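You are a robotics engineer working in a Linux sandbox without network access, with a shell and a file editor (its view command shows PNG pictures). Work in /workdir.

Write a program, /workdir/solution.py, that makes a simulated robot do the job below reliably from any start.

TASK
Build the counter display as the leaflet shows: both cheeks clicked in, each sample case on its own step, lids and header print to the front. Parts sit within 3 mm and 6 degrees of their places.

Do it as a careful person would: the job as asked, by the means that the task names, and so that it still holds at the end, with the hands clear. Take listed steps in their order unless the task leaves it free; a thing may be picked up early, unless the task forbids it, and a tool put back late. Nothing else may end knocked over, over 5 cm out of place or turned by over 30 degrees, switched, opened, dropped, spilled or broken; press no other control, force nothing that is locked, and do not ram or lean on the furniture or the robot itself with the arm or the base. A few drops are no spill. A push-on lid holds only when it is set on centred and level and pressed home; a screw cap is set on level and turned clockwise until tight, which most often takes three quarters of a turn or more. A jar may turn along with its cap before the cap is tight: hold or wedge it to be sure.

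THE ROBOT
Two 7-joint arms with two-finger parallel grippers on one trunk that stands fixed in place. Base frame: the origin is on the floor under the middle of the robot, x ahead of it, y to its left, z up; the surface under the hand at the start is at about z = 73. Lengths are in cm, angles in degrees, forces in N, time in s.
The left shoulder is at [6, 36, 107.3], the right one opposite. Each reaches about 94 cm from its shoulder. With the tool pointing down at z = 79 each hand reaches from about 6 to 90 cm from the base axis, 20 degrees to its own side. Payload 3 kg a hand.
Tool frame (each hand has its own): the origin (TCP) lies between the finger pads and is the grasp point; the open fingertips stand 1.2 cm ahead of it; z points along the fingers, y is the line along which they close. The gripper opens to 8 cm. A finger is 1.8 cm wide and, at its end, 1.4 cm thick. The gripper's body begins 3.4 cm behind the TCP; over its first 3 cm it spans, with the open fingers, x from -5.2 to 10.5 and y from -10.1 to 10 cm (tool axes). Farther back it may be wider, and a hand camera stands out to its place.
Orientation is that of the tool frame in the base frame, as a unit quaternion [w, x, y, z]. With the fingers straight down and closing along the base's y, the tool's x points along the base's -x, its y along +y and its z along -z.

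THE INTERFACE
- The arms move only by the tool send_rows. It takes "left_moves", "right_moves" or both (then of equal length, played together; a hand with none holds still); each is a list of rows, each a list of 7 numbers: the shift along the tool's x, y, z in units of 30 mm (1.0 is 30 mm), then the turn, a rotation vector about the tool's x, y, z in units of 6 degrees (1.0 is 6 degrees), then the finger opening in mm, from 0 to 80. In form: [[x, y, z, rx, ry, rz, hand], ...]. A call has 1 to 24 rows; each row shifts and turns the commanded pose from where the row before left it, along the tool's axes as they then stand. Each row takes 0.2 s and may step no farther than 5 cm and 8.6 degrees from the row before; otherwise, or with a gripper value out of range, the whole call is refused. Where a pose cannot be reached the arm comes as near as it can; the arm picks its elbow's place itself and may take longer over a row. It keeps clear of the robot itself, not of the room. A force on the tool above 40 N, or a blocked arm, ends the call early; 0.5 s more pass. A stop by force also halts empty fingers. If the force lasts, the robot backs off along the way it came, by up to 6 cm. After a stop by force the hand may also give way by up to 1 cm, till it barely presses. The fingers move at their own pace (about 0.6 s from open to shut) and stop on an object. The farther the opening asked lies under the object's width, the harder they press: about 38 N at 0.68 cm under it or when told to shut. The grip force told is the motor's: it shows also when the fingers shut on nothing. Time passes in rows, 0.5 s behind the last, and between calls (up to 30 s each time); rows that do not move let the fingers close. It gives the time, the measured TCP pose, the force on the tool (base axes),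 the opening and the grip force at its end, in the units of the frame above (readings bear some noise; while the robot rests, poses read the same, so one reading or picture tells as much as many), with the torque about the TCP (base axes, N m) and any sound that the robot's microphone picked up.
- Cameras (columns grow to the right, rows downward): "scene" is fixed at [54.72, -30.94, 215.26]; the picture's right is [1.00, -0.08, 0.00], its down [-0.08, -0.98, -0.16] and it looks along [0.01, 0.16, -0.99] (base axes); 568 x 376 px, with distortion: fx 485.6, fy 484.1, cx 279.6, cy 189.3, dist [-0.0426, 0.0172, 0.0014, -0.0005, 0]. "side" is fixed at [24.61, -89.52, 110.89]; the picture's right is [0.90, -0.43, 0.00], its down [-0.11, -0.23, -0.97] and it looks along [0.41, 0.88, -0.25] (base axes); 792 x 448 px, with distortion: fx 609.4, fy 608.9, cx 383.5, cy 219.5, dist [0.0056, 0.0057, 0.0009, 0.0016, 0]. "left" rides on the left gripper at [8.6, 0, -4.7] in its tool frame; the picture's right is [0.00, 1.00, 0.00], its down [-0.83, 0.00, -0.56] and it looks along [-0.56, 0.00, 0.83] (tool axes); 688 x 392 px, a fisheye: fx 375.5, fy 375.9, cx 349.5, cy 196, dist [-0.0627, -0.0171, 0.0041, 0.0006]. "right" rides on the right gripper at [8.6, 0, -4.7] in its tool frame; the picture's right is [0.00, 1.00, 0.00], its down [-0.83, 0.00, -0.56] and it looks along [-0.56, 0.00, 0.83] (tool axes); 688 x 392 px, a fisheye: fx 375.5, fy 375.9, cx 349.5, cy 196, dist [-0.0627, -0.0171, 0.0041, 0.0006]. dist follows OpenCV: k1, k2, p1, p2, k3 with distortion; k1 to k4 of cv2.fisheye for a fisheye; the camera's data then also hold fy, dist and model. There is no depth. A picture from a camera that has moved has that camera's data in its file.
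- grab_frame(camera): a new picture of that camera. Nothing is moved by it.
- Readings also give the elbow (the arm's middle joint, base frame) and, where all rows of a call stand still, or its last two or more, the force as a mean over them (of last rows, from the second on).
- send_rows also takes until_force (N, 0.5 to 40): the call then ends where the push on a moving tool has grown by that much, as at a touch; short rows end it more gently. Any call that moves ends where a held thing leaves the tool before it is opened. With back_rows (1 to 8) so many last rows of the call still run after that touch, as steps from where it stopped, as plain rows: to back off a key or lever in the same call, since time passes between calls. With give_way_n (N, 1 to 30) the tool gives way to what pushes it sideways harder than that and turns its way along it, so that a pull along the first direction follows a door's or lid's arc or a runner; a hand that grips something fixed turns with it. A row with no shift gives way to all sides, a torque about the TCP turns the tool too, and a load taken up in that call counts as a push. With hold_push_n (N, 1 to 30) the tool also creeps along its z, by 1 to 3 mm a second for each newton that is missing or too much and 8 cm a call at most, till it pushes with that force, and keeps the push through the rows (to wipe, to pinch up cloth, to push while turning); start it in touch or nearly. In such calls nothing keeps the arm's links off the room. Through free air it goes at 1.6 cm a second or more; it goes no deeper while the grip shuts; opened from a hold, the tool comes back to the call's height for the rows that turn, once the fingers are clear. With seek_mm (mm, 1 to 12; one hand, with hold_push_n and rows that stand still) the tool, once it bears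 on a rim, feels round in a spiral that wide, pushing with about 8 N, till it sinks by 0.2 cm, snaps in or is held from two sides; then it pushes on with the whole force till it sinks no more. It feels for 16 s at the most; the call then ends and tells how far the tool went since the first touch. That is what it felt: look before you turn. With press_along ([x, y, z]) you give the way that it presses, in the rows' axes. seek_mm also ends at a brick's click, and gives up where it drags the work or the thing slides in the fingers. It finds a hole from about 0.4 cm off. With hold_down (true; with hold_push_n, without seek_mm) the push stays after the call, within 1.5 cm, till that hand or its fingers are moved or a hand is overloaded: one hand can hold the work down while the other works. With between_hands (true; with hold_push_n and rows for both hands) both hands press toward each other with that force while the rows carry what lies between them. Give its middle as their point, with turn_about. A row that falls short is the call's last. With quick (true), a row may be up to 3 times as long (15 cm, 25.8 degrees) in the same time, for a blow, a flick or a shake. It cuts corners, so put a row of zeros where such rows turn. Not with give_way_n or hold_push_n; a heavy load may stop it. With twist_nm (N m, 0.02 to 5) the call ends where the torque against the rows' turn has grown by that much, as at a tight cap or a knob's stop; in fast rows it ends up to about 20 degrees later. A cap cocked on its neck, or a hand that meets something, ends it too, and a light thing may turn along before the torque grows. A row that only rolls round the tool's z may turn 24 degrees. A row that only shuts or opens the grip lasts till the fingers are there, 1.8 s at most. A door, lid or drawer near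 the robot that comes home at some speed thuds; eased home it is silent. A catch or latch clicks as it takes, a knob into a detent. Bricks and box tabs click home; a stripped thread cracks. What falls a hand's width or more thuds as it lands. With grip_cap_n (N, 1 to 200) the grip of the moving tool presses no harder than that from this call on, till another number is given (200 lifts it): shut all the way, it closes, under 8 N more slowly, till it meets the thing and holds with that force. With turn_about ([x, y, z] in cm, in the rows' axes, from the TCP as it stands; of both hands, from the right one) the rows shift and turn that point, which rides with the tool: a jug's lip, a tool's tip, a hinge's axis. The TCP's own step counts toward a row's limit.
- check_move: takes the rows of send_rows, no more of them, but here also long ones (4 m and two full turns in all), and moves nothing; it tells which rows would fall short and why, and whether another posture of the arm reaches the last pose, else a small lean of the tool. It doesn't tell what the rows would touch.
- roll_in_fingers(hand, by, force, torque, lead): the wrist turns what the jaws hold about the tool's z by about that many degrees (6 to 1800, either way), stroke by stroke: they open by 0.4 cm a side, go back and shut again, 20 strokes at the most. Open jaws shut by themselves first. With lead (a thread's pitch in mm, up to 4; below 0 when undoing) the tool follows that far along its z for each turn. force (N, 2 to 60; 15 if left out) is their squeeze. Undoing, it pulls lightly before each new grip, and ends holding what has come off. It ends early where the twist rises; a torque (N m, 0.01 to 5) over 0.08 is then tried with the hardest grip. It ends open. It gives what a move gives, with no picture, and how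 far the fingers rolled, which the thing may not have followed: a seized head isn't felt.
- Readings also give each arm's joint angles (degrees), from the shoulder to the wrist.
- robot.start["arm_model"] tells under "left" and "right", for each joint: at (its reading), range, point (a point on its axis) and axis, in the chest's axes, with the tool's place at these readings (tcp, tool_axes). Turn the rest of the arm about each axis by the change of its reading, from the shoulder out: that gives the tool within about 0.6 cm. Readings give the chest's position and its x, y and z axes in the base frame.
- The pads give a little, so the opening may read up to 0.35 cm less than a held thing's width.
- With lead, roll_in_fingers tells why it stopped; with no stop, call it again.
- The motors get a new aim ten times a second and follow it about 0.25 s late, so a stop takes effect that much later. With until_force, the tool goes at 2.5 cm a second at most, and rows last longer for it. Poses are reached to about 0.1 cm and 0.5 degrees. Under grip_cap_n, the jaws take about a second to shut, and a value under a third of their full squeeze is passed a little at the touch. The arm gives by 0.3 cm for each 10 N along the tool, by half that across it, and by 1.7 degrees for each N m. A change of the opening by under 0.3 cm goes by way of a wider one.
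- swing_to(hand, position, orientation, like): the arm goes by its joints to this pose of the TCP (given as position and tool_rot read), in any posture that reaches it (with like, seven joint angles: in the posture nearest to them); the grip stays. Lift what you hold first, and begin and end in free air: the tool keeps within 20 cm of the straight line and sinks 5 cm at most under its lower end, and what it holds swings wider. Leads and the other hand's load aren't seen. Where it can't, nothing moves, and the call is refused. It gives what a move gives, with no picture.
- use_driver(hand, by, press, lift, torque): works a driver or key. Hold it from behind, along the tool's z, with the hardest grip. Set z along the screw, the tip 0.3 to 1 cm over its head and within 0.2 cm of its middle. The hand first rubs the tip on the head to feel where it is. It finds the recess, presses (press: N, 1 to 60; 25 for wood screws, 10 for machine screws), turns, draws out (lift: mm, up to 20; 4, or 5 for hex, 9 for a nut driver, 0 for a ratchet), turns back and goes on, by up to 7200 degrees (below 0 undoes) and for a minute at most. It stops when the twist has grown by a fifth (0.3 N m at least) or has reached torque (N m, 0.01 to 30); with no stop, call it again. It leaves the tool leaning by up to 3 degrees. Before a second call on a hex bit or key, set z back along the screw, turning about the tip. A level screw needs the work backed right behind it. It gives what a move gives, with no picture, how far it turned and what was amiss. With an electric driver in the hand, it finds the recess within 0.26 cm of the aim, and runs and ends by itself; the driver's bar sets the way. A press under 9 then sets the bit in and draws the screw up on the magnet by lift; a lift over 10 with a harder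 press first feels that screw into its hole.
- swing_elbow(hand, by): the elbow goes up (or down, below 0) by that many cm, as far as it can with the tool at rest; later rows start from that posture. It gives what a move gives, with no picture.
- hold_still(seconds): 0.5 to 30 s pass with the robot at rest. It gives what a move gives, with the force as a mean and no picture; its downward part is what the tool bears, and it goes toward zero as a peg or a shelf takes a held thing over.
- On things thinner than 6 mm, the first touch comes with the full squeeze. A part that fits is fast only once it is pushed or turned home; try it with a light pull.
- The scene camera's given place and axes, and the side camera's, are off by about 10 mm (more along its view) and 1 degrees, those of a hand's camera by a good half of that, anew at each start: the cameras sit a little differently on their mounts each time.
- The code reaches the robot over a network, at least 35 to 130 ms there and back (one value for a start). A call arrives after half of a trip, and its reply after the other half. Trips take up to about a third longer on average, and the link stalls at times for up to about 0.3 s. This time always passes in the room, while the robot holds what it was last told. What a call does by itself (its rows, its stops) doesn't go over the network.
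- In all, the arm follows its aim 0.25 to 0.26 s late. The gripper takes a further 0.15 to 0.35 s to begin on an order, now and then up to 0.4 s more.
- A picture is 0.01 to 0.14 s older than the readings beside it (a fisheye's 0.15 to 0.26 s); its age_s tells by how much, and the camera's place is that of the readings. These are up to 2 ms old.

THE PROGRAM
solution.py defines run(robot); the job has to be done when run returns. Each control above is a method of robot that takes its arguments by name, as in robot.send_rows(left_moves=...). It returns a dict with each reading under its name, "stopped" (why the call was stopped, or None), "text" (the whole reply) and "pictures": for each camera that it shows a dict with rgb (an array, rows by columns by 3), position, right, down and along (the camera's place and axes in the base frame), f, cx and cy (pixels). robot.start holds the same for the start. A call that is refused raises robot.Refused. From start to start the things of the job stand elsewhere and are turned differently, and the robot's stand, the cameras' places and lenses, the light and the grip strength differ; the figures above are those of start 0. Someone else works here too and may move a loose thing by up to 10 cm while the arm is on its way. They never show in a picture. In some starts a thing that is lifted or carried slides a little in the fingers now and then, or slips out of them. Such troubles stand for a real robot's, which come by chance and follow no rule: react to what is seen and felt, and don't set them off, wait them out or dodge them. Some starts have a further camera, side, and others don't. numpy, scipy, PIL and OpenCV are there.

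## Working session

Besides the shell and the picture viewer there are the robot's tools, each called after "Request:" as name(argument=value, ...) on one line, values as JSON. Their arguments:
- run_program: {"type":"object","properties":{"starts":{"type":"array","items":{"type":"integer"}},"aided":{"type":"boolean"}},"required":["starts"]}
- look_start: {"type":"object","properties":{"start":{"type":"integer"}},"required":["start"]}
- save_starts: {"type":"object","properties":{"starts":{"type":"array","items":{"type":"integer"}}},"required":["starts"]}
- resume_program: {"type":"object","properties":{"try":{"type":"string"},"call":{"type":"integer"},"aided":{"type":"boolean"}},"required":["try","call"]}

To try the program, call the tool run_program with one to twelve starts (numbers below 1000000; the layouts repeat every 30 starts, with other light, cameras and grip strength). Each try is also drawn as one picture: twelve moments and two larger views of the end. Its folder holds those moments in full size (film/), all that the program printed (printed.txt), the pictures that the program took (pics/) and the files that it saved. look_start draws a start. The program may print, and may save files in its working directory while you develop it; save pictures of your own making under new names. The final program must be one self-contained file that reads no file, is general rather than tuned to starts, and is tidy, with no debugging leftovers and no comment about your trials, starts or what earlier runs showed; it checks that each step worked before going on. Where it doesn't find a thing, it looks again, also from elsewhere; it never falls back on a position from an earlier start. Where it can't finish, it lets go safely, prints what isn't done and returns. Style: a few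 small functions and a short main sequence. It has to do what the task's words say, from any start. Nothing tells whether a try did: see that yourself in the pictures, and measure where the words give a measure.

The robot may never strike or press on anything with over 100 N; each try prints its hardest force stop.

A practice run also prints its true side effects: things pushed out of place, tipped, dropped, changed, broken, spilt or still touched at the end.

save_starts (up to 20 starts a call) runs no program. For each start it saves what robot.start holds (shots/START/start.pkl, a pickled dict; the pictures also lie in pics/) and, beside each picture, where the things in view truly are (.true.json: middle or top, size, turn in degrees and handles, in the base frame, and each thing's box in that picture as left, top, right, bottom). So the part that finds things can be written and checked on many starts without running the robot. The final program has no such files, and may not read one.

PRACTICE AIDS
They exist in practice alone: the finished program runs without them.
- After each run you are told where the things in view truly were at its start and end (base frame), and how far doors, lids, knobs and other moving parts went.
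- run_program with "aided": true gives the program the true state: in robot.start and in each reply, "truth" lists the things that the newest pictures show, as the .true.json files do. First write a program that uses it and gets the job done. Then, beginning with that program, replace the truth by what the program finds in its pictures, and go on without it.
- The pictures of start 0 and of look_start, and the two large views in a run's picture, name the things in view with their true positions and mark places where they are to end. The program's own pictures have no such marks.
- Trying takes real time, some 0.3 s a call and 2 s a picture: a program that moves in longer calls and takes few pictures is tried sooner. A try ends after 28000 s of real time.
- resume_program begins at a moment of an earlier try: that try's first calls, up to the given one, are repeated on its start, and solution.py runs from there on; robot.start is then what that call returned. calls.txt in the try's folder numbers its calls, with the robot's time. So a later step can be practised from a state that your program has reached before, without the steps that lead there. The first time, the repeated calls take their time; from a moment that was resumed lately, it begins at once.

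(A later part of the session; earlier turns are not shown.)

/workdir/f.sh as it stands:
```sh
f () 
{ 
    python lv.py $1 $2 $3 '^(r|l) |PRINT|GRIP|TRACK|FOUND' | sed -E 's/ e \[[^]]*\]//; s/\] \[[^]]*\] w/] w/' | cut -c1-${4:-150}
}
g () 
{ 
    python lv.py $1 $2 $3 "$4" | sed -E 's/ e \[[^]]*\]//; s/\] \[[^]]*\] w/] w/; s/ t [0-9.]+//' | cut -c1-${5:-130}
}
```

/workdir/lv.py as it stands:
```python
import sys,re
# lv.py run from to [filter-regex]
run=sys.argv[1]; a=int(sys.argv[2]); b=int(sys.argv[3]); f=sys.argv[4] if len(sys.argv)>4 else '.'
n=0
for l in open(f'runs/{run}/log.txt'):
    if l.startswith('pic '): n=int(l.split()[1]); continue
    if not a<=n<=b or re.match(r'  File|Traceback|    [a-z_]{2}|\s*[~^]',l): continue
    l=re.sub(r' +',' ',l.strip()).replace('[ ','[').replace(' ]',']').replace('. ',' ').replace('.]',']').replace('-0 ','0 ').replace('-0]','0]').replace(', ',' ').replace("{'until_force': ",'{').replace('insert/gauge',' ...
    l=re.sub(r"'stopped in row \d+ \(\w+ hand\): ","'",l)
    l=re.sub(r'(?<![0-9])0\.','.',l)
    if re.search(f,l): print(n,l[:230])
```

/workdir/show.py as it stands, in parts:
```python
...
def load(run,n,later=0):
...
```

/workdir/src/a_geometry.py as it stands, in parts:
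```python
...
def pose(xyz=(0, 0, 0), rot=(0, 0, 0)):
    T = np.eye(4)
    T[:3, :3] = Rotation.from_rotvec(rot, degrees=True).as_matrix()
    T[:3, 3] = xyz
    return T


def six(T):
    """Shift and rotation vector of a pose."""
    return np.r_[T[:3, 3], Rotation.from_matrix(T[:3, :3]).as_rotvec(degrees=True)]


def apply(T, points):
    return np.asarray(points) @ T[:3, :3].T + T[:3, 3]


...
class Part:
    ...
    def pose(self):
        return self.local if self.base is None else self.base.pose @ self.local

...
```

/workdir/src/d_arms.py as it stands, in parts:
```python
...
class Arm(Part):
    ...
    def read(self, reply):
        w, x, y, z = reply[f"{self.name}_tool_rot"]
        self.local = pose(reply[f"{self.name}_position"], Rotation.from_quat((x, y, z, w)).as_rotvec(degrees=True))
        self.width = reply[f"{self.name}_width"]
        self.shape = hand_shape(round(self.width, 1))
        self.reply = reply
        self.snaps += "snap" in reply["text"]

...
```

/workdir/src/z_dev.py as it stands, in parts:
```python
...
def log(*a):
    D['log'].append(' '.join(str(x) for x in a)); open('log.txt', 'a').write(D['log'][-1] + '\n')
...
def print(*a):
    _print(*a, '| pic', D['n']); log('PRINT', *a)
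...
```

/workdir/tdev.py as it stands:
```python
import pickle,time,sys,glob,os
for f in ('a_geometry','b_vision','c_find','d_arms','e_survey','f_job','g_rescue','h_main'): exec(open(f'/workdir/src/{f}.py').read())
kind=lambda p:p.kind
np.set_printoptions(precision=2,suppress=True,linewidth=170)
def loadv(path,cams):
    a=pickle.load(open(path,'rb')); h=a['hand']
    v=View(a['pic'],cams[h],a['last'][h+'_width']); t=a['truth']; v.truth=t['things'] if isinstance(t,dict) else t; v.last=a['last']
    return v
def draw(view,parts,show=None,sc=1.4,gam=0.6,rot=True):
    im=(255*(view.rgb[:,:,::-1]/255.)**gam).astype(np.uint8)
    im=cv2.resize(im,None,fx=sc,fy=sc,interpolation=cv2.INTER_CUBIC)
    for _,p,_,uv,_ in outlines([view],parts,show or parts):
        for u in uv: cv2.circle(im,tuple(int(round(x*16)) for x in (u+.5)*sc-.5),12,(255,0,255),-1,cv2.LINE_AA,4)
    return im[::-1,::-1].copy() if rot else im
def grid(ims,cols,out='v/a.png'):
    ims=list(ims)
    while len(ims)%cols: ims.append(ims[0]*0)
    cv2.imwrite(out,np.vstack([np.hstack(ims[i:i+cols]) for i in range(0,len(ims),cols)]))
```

```bash
cd /workdir; . ./f.sh; grep -h 'TRACK inspect .* case' runs/025_start110/log.txt | sed -E 's/ +/ /g' | cut -c15-; echo; g 025_start116 29 30 '^(r|l) |PRINT|GRIP|TRACK|FOUND|WANT' 150 | tail -14; g 025_start116 37 38 '^(r|l) |PRINT|GRIP|TRACK|FOUND|WANT' 150 | grep -v look_again;  echo; g 025_start115 29 31 '^(r|l) |PRINT|GRIP|TRACK|FOUND|WANT' 150 | grep -v look_again | tail -22;  g 025_start115 54 54 'PRINT|GRIP|TRACK|FOUND|WANT' 150
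```

```text
black case moved [-0.08 -0.01 -0. -0. 0. -0.08] err [-0.01 0.03 -0. -0.36 0. ] sup 0.87
red case moved [-0.14 -0.01 -0. 0. -0. 1.01] err [ 0.05 0.04 -0. -0.26 0. ] sup 0.84
yellow case moved [-0.01 -0.25 0. -0. 0. 0.22] err [ 0.02 0.01 0. -0.05 0. ] sup 0.87
yellow case moved [ 0.02 -0.08 -0. -0. 0. -0.32] err [-0.01 -0.01 0. 0.47 0. ] sup 0.87
green case moved [-0.02 -0.17 -0. -0. 0. 0.43] err [0.01 0.09 0. 0.22 0. ] sup 0.82
blue case moved [-0.02 0.01 -0. -0. 0. 0.03] err [-0. -0.02 0. -0.32 0. ] sup 0.88

29 GRIP white lip left [0 2.5 2.8] tips 1.60 lean 0 cpu .1
29 l make_room/pick 1 [77.46 11.04 92.39] F [-.1 .5 .6] w 2.15
29 l make_room/pick 3 [71.65 20.74 92.46] F [.8 -.2 .1] w 2.15
29 l make_room/pick 3 [71.93 20.49 80.92] F [.7 .1 9.1] w 2.15
30 TRACK make_room/pick white lip moved [-.01 0 0 0 -.01 -.09] err [0 .02 0 .03 0] sup .84
30 l make_room/pick 1 [71.96 20.44 80.82] F [.2 1.3 17.9] w 2.15
30 l make_room/pick 7 {4} [71.96 20.4 80.7] F [.0 -.1 -.1] w 2.15 ['touch']
30 PRINT the fingers met something at the white lip
30 l look_again 4 [71.99 20.39 80.75] F [-.1 .5 1.1] w 3.31
30 l look_again 3 [71.88 20.4 85.77] F [.2 .6 -.4] w 3.31
30 r look_again 4 [45.13 -42.12 110.05] F [.3 .6 -.2] w 3.29
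30 r look_again 3 [45.1 -42.19 115.08] F [-1.0 -.1 .5] w 3.29
30 l look_again 1 [71.89 20.53 87.27] F [-.2 .9 -.1] w 7.99
30 l look_again 18 [55.79 -17.84 99.31] F [-.3 .6 .0] w 7.99
37 FOUND [('white lip' .87)]
37 WANT white lip [3.98 27.48 0 0 0 0]
37 GRIP white lip left [0 2.5 2.8] tips 1.60 lean 0 cpu .1
37 l make_room/pick 3 [71.72 20.24 91.23] F [-1.6 .7 -.1] w 2.24
37 l make_room/pick 3 [72 20.5 80.88] F [.5 .7 6.6] w 2.24
38 TRACK make_room/pick white lip moved [.01 0 0 0 0 -.05] err [-.01 .03 0 .14 0] sup .86
38 l make_room/pick 1 [71.96 20.45 80.78] F [-.2 .2 15.8] w 2.24
38 l make_room/pick 7 {4} [72.03 20.53 80.66] F [-.3 .6 1.2] w 2.24 ['touch']
38 PRINT the fingers met something at the white lip

30 l make_room/pick 4 [66.64 30.55 76.99] F [.2 .3 -.6] w .29
30 l make_room 1 [66.65 30.54 77.11] F [.4 .8 .8] w .29
30 l make_room 4 [66.6 33.7 77.12] F [.4 -.3 -.9] w .29
30 l make_room 2 {3} [66.64 33.69 77] F [.5 -1.3 1.0] w .29 ['touch']
30 l make_room 4 [66.64 33.69 77] F [.1 .2 -.4] w 2.16
30 l make_room 3 [66.61 33.67 82.37] F [.4 -.3 -.5] w 2.16
30 WANT white lip [-.68 27.47 .01 0 0 .06]
30 GRIP white lip left [0 2.5 2.8] tips 1.60 lean 0 cpu .1
30 l make_room/pick 2 [66.66 33.64 88.03] F [.0 -.9 .1] w 2.16
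30 l make_room/pick 2 [62.09 30.51 88] F [.1 -.7 -.1] w 2.16
30 l make_room/pick 2 [62.13 30.56 80.67] F [-.9 -.5 .2] w 2.16
31 TRACK make_room/pick white lip moved [-.01 0 0 0 0 -.03] err [-.02 -.01 .01 .07 0] sup .84
31 l make_room/pick 1 [62.05 30.54 79.94] F [.2 .3 .2] w 2.16
31 l make_room/pick 6 {4} [62.12 30.39 77.01] F [-.1 .2 .6] w 2.16
31 l make_room/pick 4 [62.08 30.41 76.98] F [.2 .1 -.2] w .26
31 l make_room 1 [62.07 30.4 77.11] F [-.4 -.5 .5] w .26
31 l make_room 4 [62.06 33.5 77.13] F [-.1 .8 .5] w .26
31 l make_room 2 {3} [62.04 33.5 76.96] F [-.3 1.0 -.3] w .26 ['touch']
31 l make_room 4 [62.04 33.5 76.96] F [.0 -.4 .4] w 2.18
31 l make_room 3 [62.03 33.51 82.5] F [.4 .9 .7] w 2.18
31 WANT white lip [3.9 30.68 .01 -.08 -.41 -.04]
31 PRINT no hand can take the white lip to its place
54 TRACK pick white lip moved [.02 0 0 0 -.04 .72] err [13.8 3.12 0 .81 0] sup .38
54 PRINT the white lip is no longer where it was
```

```bash
cd /workdir; python show.py 025_start116 2 1 30 025_start115:33 025_start115:54 025_start101:51; python - <<'E'
import os,sys
sys.argv=['x']
exec(open('show.py').read().split("if __name__")[0])
for run,n in (('025_start116',30),('025_start115',31),('025_start115',33),('025_start110',31)):
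    v,P,A=load(run,n); h=[p for p in P if p.kind=='header'][0]; print(run,n,six(h.pose),[ (t['centre'],t['tilt']) for t in v.truth if 'header' in t['name']], [p.pose[:2,3] for p in P if p.kind=='lip'][:2])
E
. ./f.sh; g 025_start115 53 53 'PRINT|GRIP|TRACK|FOUND|WANT' 150;
```

```text
025_start116 30 [77.4  10.99 74.42 -0.07  0.65 -0.16] [([77.3, 11.7, 81.8], 0)] [array([71.72, 18.02]), array([67.09, 17.98])]
025_start115 31 [72.35 20.98 74.2  -0.    0.08  0.08] [([72.6, 20.6, 81.8], 2)] [array([66.66, 31.19]), array([62.09, 27.99])]
025_start115 33 [72.35 20.98 74.2  -0.    0.08  0.08] [([72.6, 20.6, 81.8], 2)] [array([66.66, 31.19]), array([62.04, 31.08])]
025_start110 31 [82.3  10.93 74.23 -0.23 -0.21  0.82] [([82.0, 10.3, 81.8], 3)] [array([76.74, 21.23]), array([72.11, 18.02])]
53 TRACK inspect foot moved [.01 .08 0 0 0 -.26] err [.01 -.06 0 -.23 0] sup .89
53 TRACK inspect white lip moved [0 0 .02 -.16 .02 .05] err [.01 -.05 .02 -.19 0] sup .86
53 WANT white lip [3.93 30.61 0 0 0 .05]
53 GRIP white lip left [0 0 2.8] tips 1.60 lean 0 cpu .1
```

View /workdir/v/a.png

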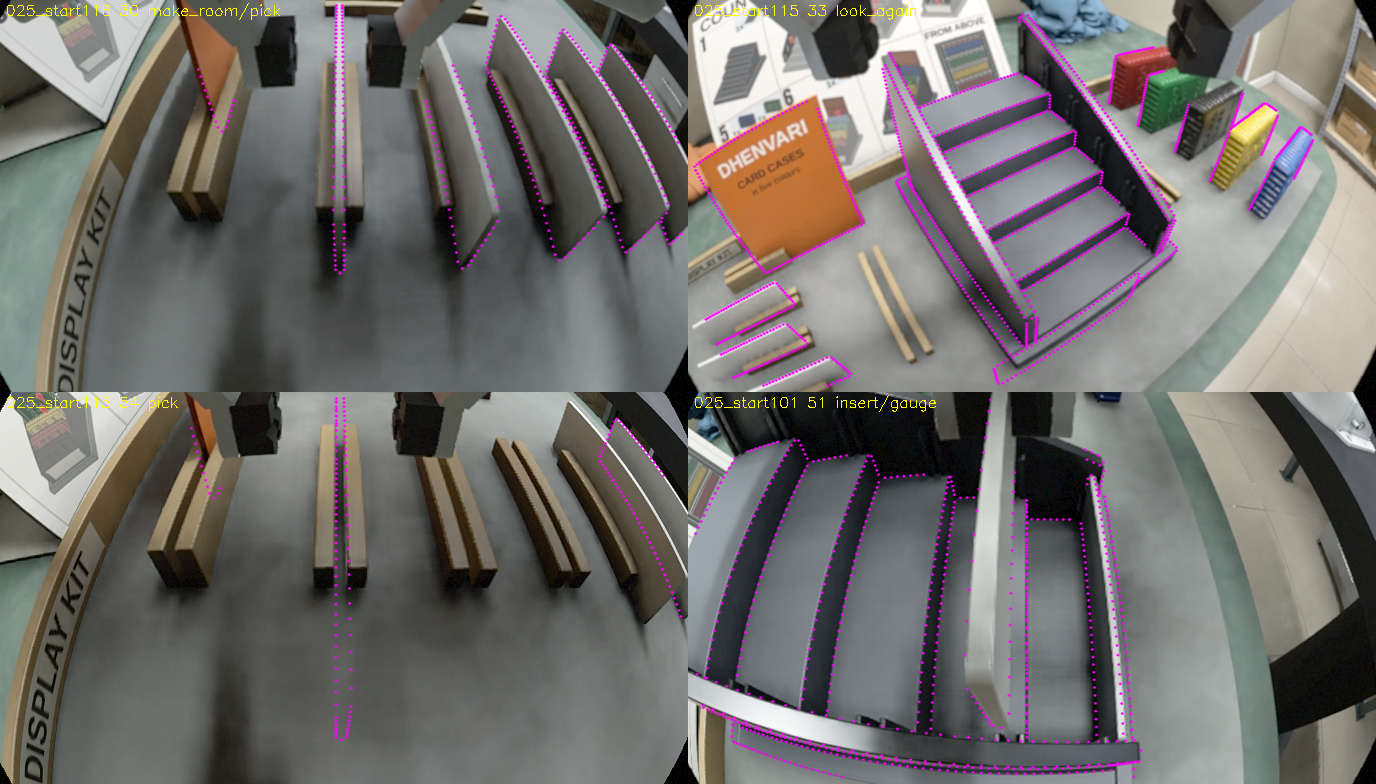

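```bash
cd /workdir; cat > t59.py <<'E'
# believed vs true lips / header after the survey
from show import *
for run in [r[5:] for g in sys.argv[1:] for r in sorted(glob.glob('runs/'+g))]:
    L=open(f'runs/{run}/log.txt').read().split('\n'); n=int([l for l in L if l.startswith('pic ') and 'survey_cases' in l][-1].split()[1])
    v,P,A=load(run,n); T=[t for k in range(1,n+1) for t in load(run,k)[0].truth]; out=[]
    for p in P:
        if p.kind in('lip','header'):
            c=apply(p.pose,p.shape.middle); t=min([t for t in T if p.kind in t['name']],key=lambda t:norm(c-t['centre'])); e=c-t['centre']
            if norm(e)>.2: out.append(f"{p.kind} {apply(inv(P[0].pose),c).round(1)} e{e.round(1)}")
    print(run,re.findall(r'\d\.\d+',[l for l in L if l.startswith("FOUND [('white")][0]) if (re:=__import__('re')) else 0,*out)
E
python t59.py '023*' '024*' '025*'
```

```text
023_start66 ['0.95', '0.86', '0.84', '0.81', '0.91']
023_start67 ['0.95', '0.81', '0.81', '0.84', '0.89']
023_start69 ['0.87', '0.69', '0.62', '0.78', '0.9']
023_start72 ['0.9', '0.85', '0.76', '0.66', '0.81']
023_start74 ['0.91', '0.83', '0.82', '0.77', '0.91']
023_start77 ['0.87', '0.83', '0.83', '0.84', '0.93']
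023_start80 ['0.87', '0.76', '0.81', '0.75', '0.82']
023_start81 ['0.89', '0.81', '0.81', '0.81', '0.88']
023_start84 ['0.93', '0.74', '0.74', '0.77', '0.93']
023_start86 ['0.86', '0.74', '0.69', '0.69', '0.88']
023_start87 ['0.87', '0.77', '0.72', '0.72', '0.85']
023_start89 ['0.93', '0.75', '0.66', '0.78', '0.8']
024_start104 ['0.85', '0.79', '0.77', '0.75', '0.91']
024_start119 ['0.89', '0.8', '0.81', '0.75', '0.89']
025_start100 ['0.94', '0.83', '0.87', '0.82', '0.92']
025_start101 ['0.95', '0.75', '0.74', '0.81', '0.89']
025_start103 ['0.89', '0.84', '0.82', '0.84', '0.88']
025_start105 ['0.82', '0.74', '0.79', '0.78', '0.94']
025_start108 ['0.8', '0.76', '0.78', '0.73', '0.83']
025_start110 ['0.94', '0.84', '0.72', '0.74', '0.86']
025_start113 ['0.88', '0.81', '0.81', '0.7', '0.8']
025_start114 ['0.78', '0.71', '0.7', '0.77', '0.9']
025_start115 ['0.93', '0.77', '0.81', '0.55', '0.91'] lip [-11.7   4.    1.9] e[ -1.8 -23.5   0. ]
025_start116 ['0.88', '0.78', '0.76', '0.71', '0.86']
025_start117 ['0.87', '0.76', '0.71', '0.74', '0.82'] header [ 9.6 27.5  7.6] e[ 0.2  0.  -0. ]
025_start97 ['0.89', '0.81', '0.76', '0.8', '0.8']
```

```bash
cd /workdir; . ./f.sh; g 025_start101 48 60 '^(r|l) |PRINT|GRIP|TRACK|FOUND|WANT' 150 | grep -v look_again | head -48;  g 025_start101 77 78 '^(r|l) |PRINT|GRIP|TRACK|FOUND|WANT' 150 | grep -v look_again | tail -14
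```

```text
48 FOUND [('white lip' .91)]
48 WANT white lip [-2 20.63 .69 -5.6 -.39 .04]
48 GRIP white lip left [0 0 2.8] tips 1.60 lean 0 cpu .0
48 l pick 5 [60.79 21.21 80.8] F [.1 -.2 .4] w 2.25
49 TRACK pick white lip moved [0 0 0 0 -.01 -.07] err [-.03 -.07 .08 -.02 6] sup .85
49 l pick 1 [60.79 21.22 80.71] F [.7 .3 .5] w 2.25
49 l pick 7 {4} [60.88 20.99 77.81] F [-.3 .3 -.4] w 2.25
49 l pick 4 [60.88 21.01 77.83] F [-.6 .0 .7] w .26
49 l insert 3 [60.83 21.07 79.84] F [-.1 -.3 .0] w .26
49 l insert 5 [60.88 21.02 96.43] F [.6 -.3 -1.0] w .26
49 l insert 6 [56.87 .26 96.34] F [-.4 -.2 .0] w .26
49 l insert 2 [56.64 .42 88.79] F [.3 .7 -.4] w .26
49 r gauge 9 [41.02 -11.83 104.75] F [-.5 -1.0 -.3] w 8.0
51 TRACK gauge foot moved [0 .03 0 0 0 .01] err [-.03 .01 0 .49 0] sup .82
51 TRACK gauge white lip moved [0 .01 -.05 -.27 0 0] err [-.03 -.07 .04 .43 0] sup .70
51 l insert/enter 1 [56.71 .17 87.42] F [-1.0 .3 .4] w .26
51 l insert/enter 1 [56.73 .24 86.99] F [-.2 .0 -1.1] w .26
51 l insert/enter 1 [56.82 .19 86.79] F [-.1 -.3 -.4] w .26
51 l insert/enter 5 {3} [56.75 .18 85.44] F [-.1 -.9 .0] w .26
51 l insert/enter 8 {3} [56.69 .64 85.55] F [-.8 -2.2 .5] w .26
51 l insert/enter 6 {5} [56.79 .39 84.84] F [2.0 -.5 -.7] w .26
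51 l insert 15 {10} [56.8 .41 80.96] F [-.1 .2 .1] w .26 ['touch']
51 l 4 [56.8 .41 80.95] F [-.1 .0 -.2] w 2.14
51 l 3 [56.95 .42 86.44] F [.4 .3 .5] w 2.14
51 r inspect 3 [41.48 -11.55 102.75] F [-.2 .0 -.5] w 8.0 ['right hand out of reach approached as far as the arm can: row 1 (row 1: the arm would meet
51 r inspect 2 [41.48 -11.56 102.76] F [-.2 .5 -.6] w 8.0 ['right hand out of reach approached as far as the arm can: row 1 (row 1: the arm would meet
51 r inspect 2 [41.45 -11.66 102.09] F [1.3 -.1 .6] w 8.0 ['right hand out of reach approached as far as the arm can: row 1 (row 1: the arm would meet
51 r inspect 2 [41.46 -11.65 102.12] F [-.2 -1.5 .1] w 8.0 ['right hand out of reach approached as far as the arm can: row 1 (row 1: the arm would mee
51 r inspect 3 [41.45 -11.65 102.11] F [.6 .2 .3] w 8.0 ['right hand out of reach approached as far as the arm can: row 1 (row 1: the arm would meet t
51 r inspect 3 [41.45 -11.65 102.12] F [.5 .0 -.2] w 8.0 ['right hand out of reach approached as far as the arm can: row 1 (row 1: the arm would meet 
51 r inspect 4 [41.45 -11.65 102.12] F [-.4 .2 .7] w 8.0 ['right hand out of reach approached as far as the arm can: row 1 (row 1: the arm would meet 
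51 r inspect 4 [41.45 -11.65 102.11] F [.4 .6 -.2] w 8.0 ['right hand out of reach approached as far as the arm can: row 1 (row 1: the arm would meet 
51 r inspect 3 [41.45 -11.65 102.12] F [.5 .2 -.5] w 8.0 ['right hand out of reach approached as far as the arm can: row 1 (row 1: the arm would meet 
51 r inspect 3 [41.45 -11.65 102.12] F [.7 .4 -.1] w 8.0 ['right hand out of reach approached as far as the arm can: row 1 (row 1: the arm would meet 
51 PRINT the right hand finds no place to look from
55 WANT white lip [-5.95 .28 3.49 -.14 .02 -.62]
55 GRIP white lip left [0 0 2.8] tips 1.60 lean 0 cpu .1
55 r pick 10 [45.05 -41.8 110.03] F [-.3 -.1 -.7] w 8.0
55 l pick 13 [56.95 .74 85.37] F [.4 .5 .2] w 2.17
55 l pick 1 [56.93 .76 83.88] F [.4 -.6 -.1] w 2.17
55 l pick 1 [56.85 .78 83.49] F [-.7 -.4 -.5] w 2.17
55 l pick 6 {4} [56.88 .85 80.48] F [.0 -.6 .0] w 2.17
55 l pick 4 [56.88 .87 80.47] F [-.4 .1 .7] w .27
55 l insert 3 [56.86 .87 82.43] F [.0 .3 .3] w .27
55 l insert 4 [57.03 .92 96.02] F [-.2 .0 -.5] w .27
55 l insert 1 [56.92 .83 95.91] F [-.8 .8 -.2] w .27
55 l insert 2 [56.71 .89 88.77] F [-.2 .5 -.8] w .27
55 r gauge 9 [43.08 -10.35 103.36] F [.3 1.0 .7] w 8.0
77 TRACK inspect foot moved [.02 .01 0 0 0 .06] err [-.06 .01 0 .14 0] sup .83
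77 TRACK inspect white lip moved [0 0 .06 0 .06 0] err [.04 -.02 .06 .14 0] sup .85
77 l fetch 5 [60.42 17.69 91.44] F [-.8 .0 -.4] w 8.0
78 TRACK fetch white lip moved [0 -.01 .03 .07 -.01 -.03] err [0 -.08 .15 .3 90] sup .89
78 l fetch 4 [60.61 22.15 80.2] F [.7 .1 -.3] w 5.59
78 l fetch 1 [60.57 22.13 80] F [.3 .1 -.8] w 5.59
78 l fetch 1 [60.52 22.19 79.69] F [.3 .1 -.5] w 5.59
78 l fetch 1 [60.48 22.09 79.41] F [-.1 -.5 .1] w 5.59
78 l fetch 30 {3} [60.48 22.15 75.85] F [.3 .6 -.2] w 5.59
78 l fetch 4 [60.46 22.15 75.84] F [.3 .1 .1] w 3.7
78 l hand_over 3 [60.58 22.12 77.73] F [-.7 .4 -.4] w 3.7
78 WANT white lip [-.28 18.09 3.25 1.19 -87.43 -.73]
78 PRINT no hand can take the white lip to its place
```

```bash
cd /workdir; . ./f.sh; grep -m1 'would meet' runs/025_start101/log.txt | cut -c100-420; g 025_start101 51 54 '^(r|l) look|PRINT|GRIP|TRACK|FOUND|WANT' 190 | tail -22; grep -c 'would meet' runs/02[2-5]*/log.txt | grep -v ':0'; python - <<'E'
import pickle
for n in (46,47,50,52,53,54):
    a=pickle.load(open(f'runs/025_start101/p{n:03d}.pkl','rb')); l=a['last']; print(n,a['hand'],a['tag'],l['right_joint angles'],l['right_elbow'],l['right_position'],l['left_elbow'])
E
```

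```text
 [-0.02, 0.02, -0.03] w 8.0 t 448.4 ['right hand out of reach, approached as far as the arm can: row 1 (row 1: the arm would meet the other arm; short by 1.2 cm and 0.0 degrees)']
51 TRACK gauge foot moved [0 .03 0 0 0 .01] err [-.03 .01 0 .49 0] sup .82
51 TRACK gauge white lip moved [0 .01 -.05 -.27 0 0] err [-.03 -.07 .04 .43 0] sup .70
51 PRINT the right hand finds no place to look from
51 l look_again 4 [56.95 .41 86.42] F [-.1 -.4 -.1] w 3.26
51 l look_again 3 [56.81 .43 91.53] F [.4 .7 .7] w 3.26
51 r look_again 9 [44.93 -41.92 109.93] F [-.5 -.4 .3] w 8.0
51 l look_again 19 [50.86 -7.55 99.35] F [-.3 -1.2 -.4] w 8.02
52 l look_again 13 [44.75 41.97 110.14] F [-.6 .7 -.2] w 8.02
52 r look_again 14 [51.06 8.97 99.39] F [1.6 -.8 1.2] w 8.0
53 TRACK look_again foot moved [-.02 0 0 0 0 -.11] err [-.05 .01 0 .38 0] sup .92
53 r look_again/inspect 13 [45.28 -8.71 93.93] F [-.2 .3 .7] w 8.0
runs/022_start32/log.txt:8
runs/022_start33/log.txt:2
runs/022_start37/log.txt:4
runs/022_start42/log.txt:2
runs/022_start44/log.txt:4
runs/022_start48/log.txt:2
runs/022_start50/log.txt:10
runs/022_start53/log.txt:6
runs/022_start56/log.txt:2
runs/022_start57/log.txt:2
runs/023_start67/log.txt:4
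runs/023_start72/log.txt:3
runs/023_start80/log.txt:10
runs/023_start84/log.txt:2
runs/023_start87/log.txt:2
runs/025_start101/log.txt:12
runs/025_start103/log.txt:2
runs/025_start105/log.txt:2
runs/025_start110/log.txt:4
runs/025_start113/log.txt:4
runs/025_start115/log.txt:8
runs/025_start116/log.txt:4
runs/025_start117/log.txt:4
runs/025_start97/log.txt:8
46 left look_again/relocate [27.9, -33.2, -32.6, 141.7, -18.3, 68.4, 6.7] [-1.81, -45.1, 137.67] [45.19, -42.23, 109.84] [22.37, 26.61, 134.19]
47 left look_again/relocate [27.8, -33.2, -32.5, 141.7, -18.3, 68.4, 6.7] [-1.81, -45.1, 137.67] [45.18, -42.23, 109.85] [15.63, 30.22, 138.1]
50 right insert/gauge [51.0, -31.6, -20.3, 162.2, -18.3, 20.8, 7.4] [2.07, -45.59, 138.17] [41.06, -11.85, 104.74] [19.35, 17.85, 130.92]
52 left look_again [27.1, -33.4, -31.4, 142.2, -17.9, 68.3, 6.8] [-2.36, -45.12, 137.38] [44.97, -41.88, 109.89] [14.72, 20.54, 135.01]
53 right look_again [49.0, 18.8, -1.9, 105.6, -11.6, 54.9, 89.0] [18.33, -22.55, 134.83] [51.03, 8.94, 99.38] [-1.36, 54.14, 133.39]
54 right look_again/inspect [66.1, -3.4, -27.7, 157.2, 20.0, -2.5, -21.7] [11.62, -32.67, 139.26] [45.29, -8.67, 93.89] [-1.36, 54.14, 133.39]
```

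```bash
cd /workdir; . ./f.sh; awk '/^pic 77 /,0' runs/025_start100/log.txt | grep -E '^    (r|l) |PRINT|GRIP|TRACK|^pic' | sed -E 's/ e \[[^]]*\]//; s/\] \[[^]]*\] w/] w/; s/ t [0-9.]+//; s/ +/ /g; s/out of reach, approached as far as the arm can//' | cut -c1-230 | head -36; grep -l 'hand_over' runs/*/log.txt | tr '\n' ' '
```

```text
pic 77 right fetch
TRACK fetch yellow case moved [ 0. 0.06 -0.27 0.09 0.05 -0.06] err [ 0.03 0.06 0.06 -0.12 90. ] sup 0.82
 r fetch 3 [ 53.62 -42.12 81.48] F [-0.5, 0.4, 0.2] w 8.0 
 r fetch 1 [ 53.59 -42.12 81.37] F [-0.6, -0.3, 0.7] w 8.0 
 r fetch 1 [ 53.62 -42.11 81.11] F [-0.3, -0.3, 0.3] w 8.0 
 r fetch 1 [ 53.56 -42.17 80.65] F [-0.6, -0.6, -0.6] w 8.0 
 r fetch 25 {'until_force': 10} [ 53.67 -42.05 77.69] F [0.1, 0.3, 0.3] w 8.0 
 r fetch 18 {'until_force': 10} [ 55.82 -42.01 77.92] F [0.0, 0.1, -0.9] w 8.0 
 r fetch 9 {'until_force': 10} [ 56.74 -41.94 77.46] F [-0.4, 0.5, 2.0] w 8.0 
 r fetch 9 {'until_force': 10} [ 57.13 -41.94 76.55] F [-1.6, -1.5, 4.6] w 8.0 
 r fetch 29 {'until_force': 10} [ 57.18 -45.39 76.41] F [0.3, -0.2, -0.5] w 8.0 
 r fetch 4 [ 57.19 -45.39 76.43] F [0.0, 0.5, 0.8] w 7.95 
 r hand_over 3 [ 57.19 -45.46 78.44] F [-0.5, -0.1, -0.2] w 7.95 
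GRIP yellow case left [0. 5.4 5.7] tips 4.50 lean 0 cpu 0.3
 l hand_over 1 [ 45.06 41.99 109.91] F [0.3, -0.5, 0.7] w 7.99 
 r hand_over 1 [ 57.18 -45.51 81.45] F [-0.5, -0.4, -1.1] w 7.95 
 r hand_over 12 [ 55.88 -4.97 102.86] F [0.5, -0.2, -1.3] w 7.95 
pic 78 right hand_over
 l hand_over 22 [ 45.38 15.96 105.68] F [0.0, 0.0, -0.3] w 4.28 
pic 79 left hand_over
TRACK hand_over yellow case moved [-0.08 -0.02 -0.03 0.32 0.72 0.48] err [ 0.04 3.5 -0.04 0.74 70. ] sup 0.29
 l hand_over 4 [ 45.38 15.97 105.67] F [-0.9, -0.6, 0.3] w 4.28 
 l hand_over 7 [ 41.03 16.01 107.09] F [0.1, -0.3, -0.2] w 4.28 
 l hand_over 4 [ 38.95 27.76 107.75] F [-0.3, -0.6, -0.1] w 4.28 
 l hand_over 22 [ 41.47 33.33 108.41] F [1.2, 0.2, 0.5] w 4.28 ['left hand : row 9 (row 9: joint 5, 6, 7 at its end (1 is at the shoulder); short by 0.4 cm and 4.0 degre']
 l hand_over 14 [ 41.51 33.44 108.32] F [0.0, -0.2, 0.0] w 4.28 ['left hand : row 1 (row 1: joint 5, 6, 7 at its end (1 is at the shoulder); short by 0.6 cm and 5.0 degre']
PRINT the left hand does not reach far enough
 l look_again 4 [ 41.51 33.43 108.33] F [-0.6, -0.2, -0.3] w 4.28 
 l look_again 3 [ 41.53 33.54 108.53] F [-0.9, 0.1, -0.2] w 4.28 ['left hand : row 1 (row 1: joint 5, 6, 7 at its end (1 is at the shoulder); short by 1.5 cm and 0.0 degre']
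 l look_again 3 [ 41.54 33.61 108.84] F [-0.7, -0.3, 0.4] w 4.28 ['left hand : row 1 (row 1: joint 5, 6, 7 at its end (1 is at the shoulder); short by 1.3 cm and 0.0 degre']
PRINT the left hand does not reach far enough
 r 11 [ 57.02 -45.19 87.33] F [0.7, -0.2, -0.3] w 7.95 
 r 40 {'until_force': 5} [ 57.17 -45.4 76.51] F [-1.1, 0.1, 0.1] w 7.95 ['stopped in row 15 (right hand): touch']
 r 4 [ 57.18 -45.39 76.51] F [0.9, -0.4, 0.2] w 8.0 
 r 3 [ 57.13 -45.45 81.87] F [-0.1, -0.7, -1.2] w 8.0 
 l look_again 4 [ 41.54 33.61 108.84] F [0.5, 1.1, 0.3] w 4.28 
runs/021_start25/log.txt runs/023_start89/log.txt runs/025_start100/log.txt runs/025_start101/log.txt 
```

```bash
cd /workdir; python show.py 025_start100 2 1 76 77 78 79; ls runs | sed 's/_start.*//' | uniq -c | tr '\n' ' '
```

```text
      1 005       6 006       6 008       6 009      10 010       6 011       1 012      12 013       1 014       1 015       1 016       1 017       2 018       1 019       4 020       2 021      12 022      12 023       2 024      12 025 
```

View /workdir/v/a.png

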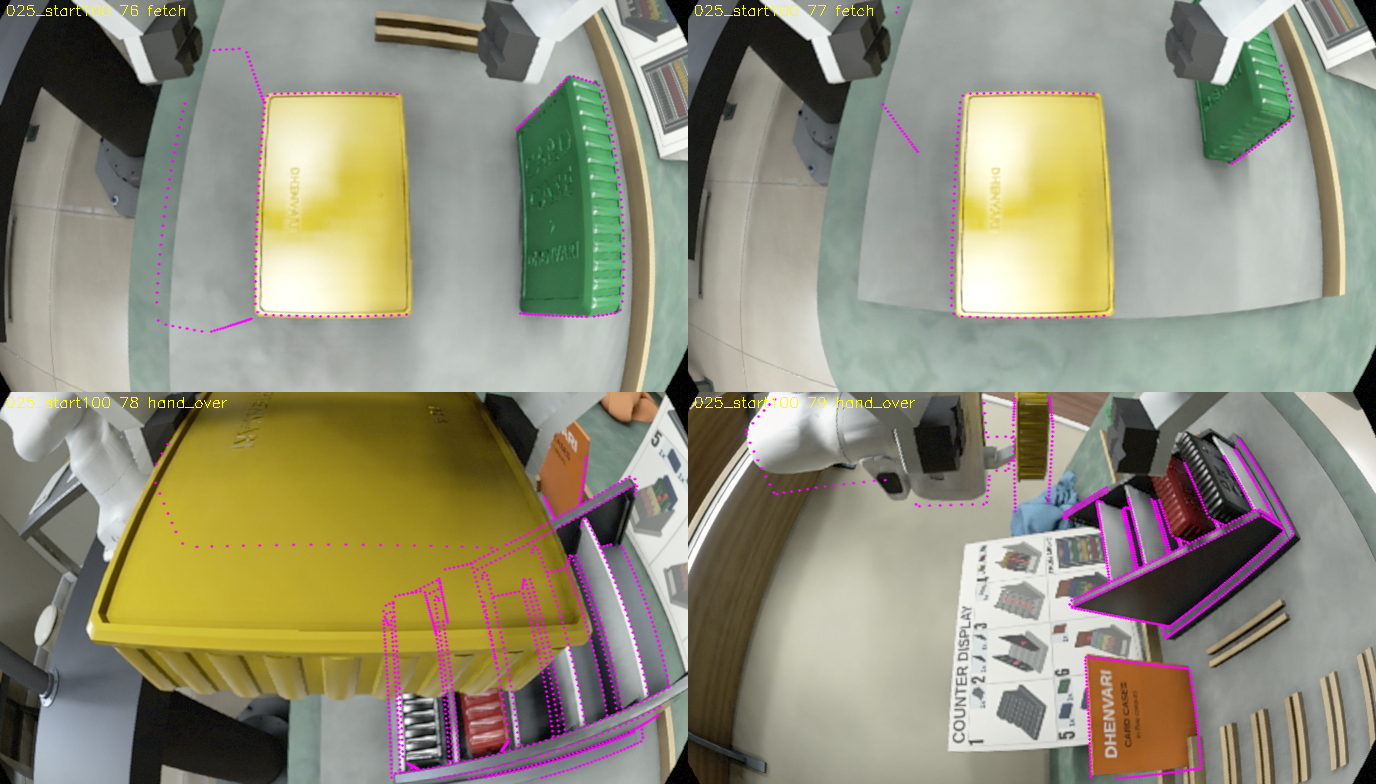

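```bash
cd /workdir; grep -E 'hand_over|PRINT|GRIP (.*) tips.*XX' runs/021_start25/log.txt | grep -vE '^  (fit|search)' | sed -E 's/ e \[[^]]*\]//; s/\] \[[^]]*\] w/] w/; s/ t [0-9.]+//; s/ +/ /g; s/out of reach, approached as far as the arm can//' | cut -c1-170 | head -50; ls runs/01[4-9]* | head -30 | tr '\n' ' '
```

```text
PRINT the white lip slipped out of the left hand
PRINT the white lip lies where the fingers cannot get at it
PRINT the white lip lies where the fingers cannot get at it
PRINT the white lip lies where the fingers cannot get at it
PRINT the white lip lies where the fingers cannot get at it
PRINT the white lip lies where the fingers cannot get at it
PRINT the white lip lies where the fingers cannot get at it
PRINT the white lip lies where the fingers cannot get at it
PRINT the white lip lies where the fingers cannot get at it
PRINT GAVE UP the white lip could not be put in
PRINT the white lip slipped out of the left hand
PRINT the white lip was not found
PRINT the fingers missed the white lip
PRINT the fingers missed the white lip
PRINT the white lip lies where the fingers cannot get at it
PRINT the white lip slipped out of the left hand
PRINT no hand can take the white lip to its place
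PRINT the white lip lies where the fingers cannot get at it
PRINT no hand can take the white lip to its place
PRINT no hand can take the white lip to its place
PRINT the white lip was not found
PRINT the white lip lies where the fingers cannot get at it
PRINT the white lip lies where the fingers cannot get at it
PRINT GAVE UP the white lip could not be put in
 r hand_over 1 [ 45.1 -42.07 109.92] F [0.8, -0.6, 0.5] w 8.0 
 l hand_over 3 [50.11 33.91 77.69] F [0.4, -0.1, 0.1] w 3.7 
 l hand_over 2 [50.02 33.99 85.2 ] F [-0.1, 0.3, 1.0] w 3.7 
 l hand_over 10 [ 56.39 -0.05 102.92] F [0.1, -0.4, -0.4] w 3.7 
pic 181 left hand_over
 r hand_over 24 [ 48.29 -18.94 106.85] F [0.1, 0.4, -0.3] w 3.2 
pic 182 right hand_over
TRACK hand_over white lip moved [-0.24 -0.21 0.01 -0.54 4.64 -1.38] err [ -0.06 -0.16 0.07 -0.84 111. ] sup 0.66
 r hand_over 8 [ 51.08 -5.23 105.11] F [0.0, 0.0, -0.3] w 3.2 
pic 183 right hand_over
TRACK hand_over white lip moved [-0.04 -0.11 0.08 -1.14 0.21 0.22] err [ -0.15 -0.22 0.07 -1.82 111. ] sup 0.76
 r hand_over 1 [ 51.1 -5.24 105.23] F [0.4, 0.3, 0.4] w 3.2 
pic 184 right hand_over
 r hand_over 8 {'until_force': 4} [ 54.31 -5.95 103.95] F [-0.7, -0.3, 0.7] w 3.2 
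 r hand_over 4 [ 54.29 -5.95 103.95] F [0.1, 0.4, 0.9] w 0.22 
 l hand_over 4 [ 56.37 -0.04 102.91] F [-1.0, -0.7, 0.0] w 4.7 
 l hand_over 6 [ 57.73 0.29 106.7 ] F [-0.6, 0.6, -1.0] w 4.7 
 l hand_over 4 [ 60.29 12.14 107.02] F [0.0, 0.0, 0.7] w 4.7 
 l hand_over 17 [ 44.95 41.85 110.16] F [0.3, 0.1, 0.2] w 4.7 
PRINT the black case slipped out of the right hand
PRINT the black case was not found
PRINT the black case was not found
PRINT the face of the black case cannot be seen
PRINT the face of the black case cannot be seen
PRINT the face of the black case cannot be seen
PRINT the face of the black case cannot be seen
runs/014_start18: calls.txt film film.png log.txt pics printed.txt solution.py  runs/015_start25: calls.txt film film.png log.txt pics printed.txt solution.py  runs/016_start25: calls.txt film film.png log.txt p001.pkl p002.pkl p003.pkl pics printed.txt solution.py  
```

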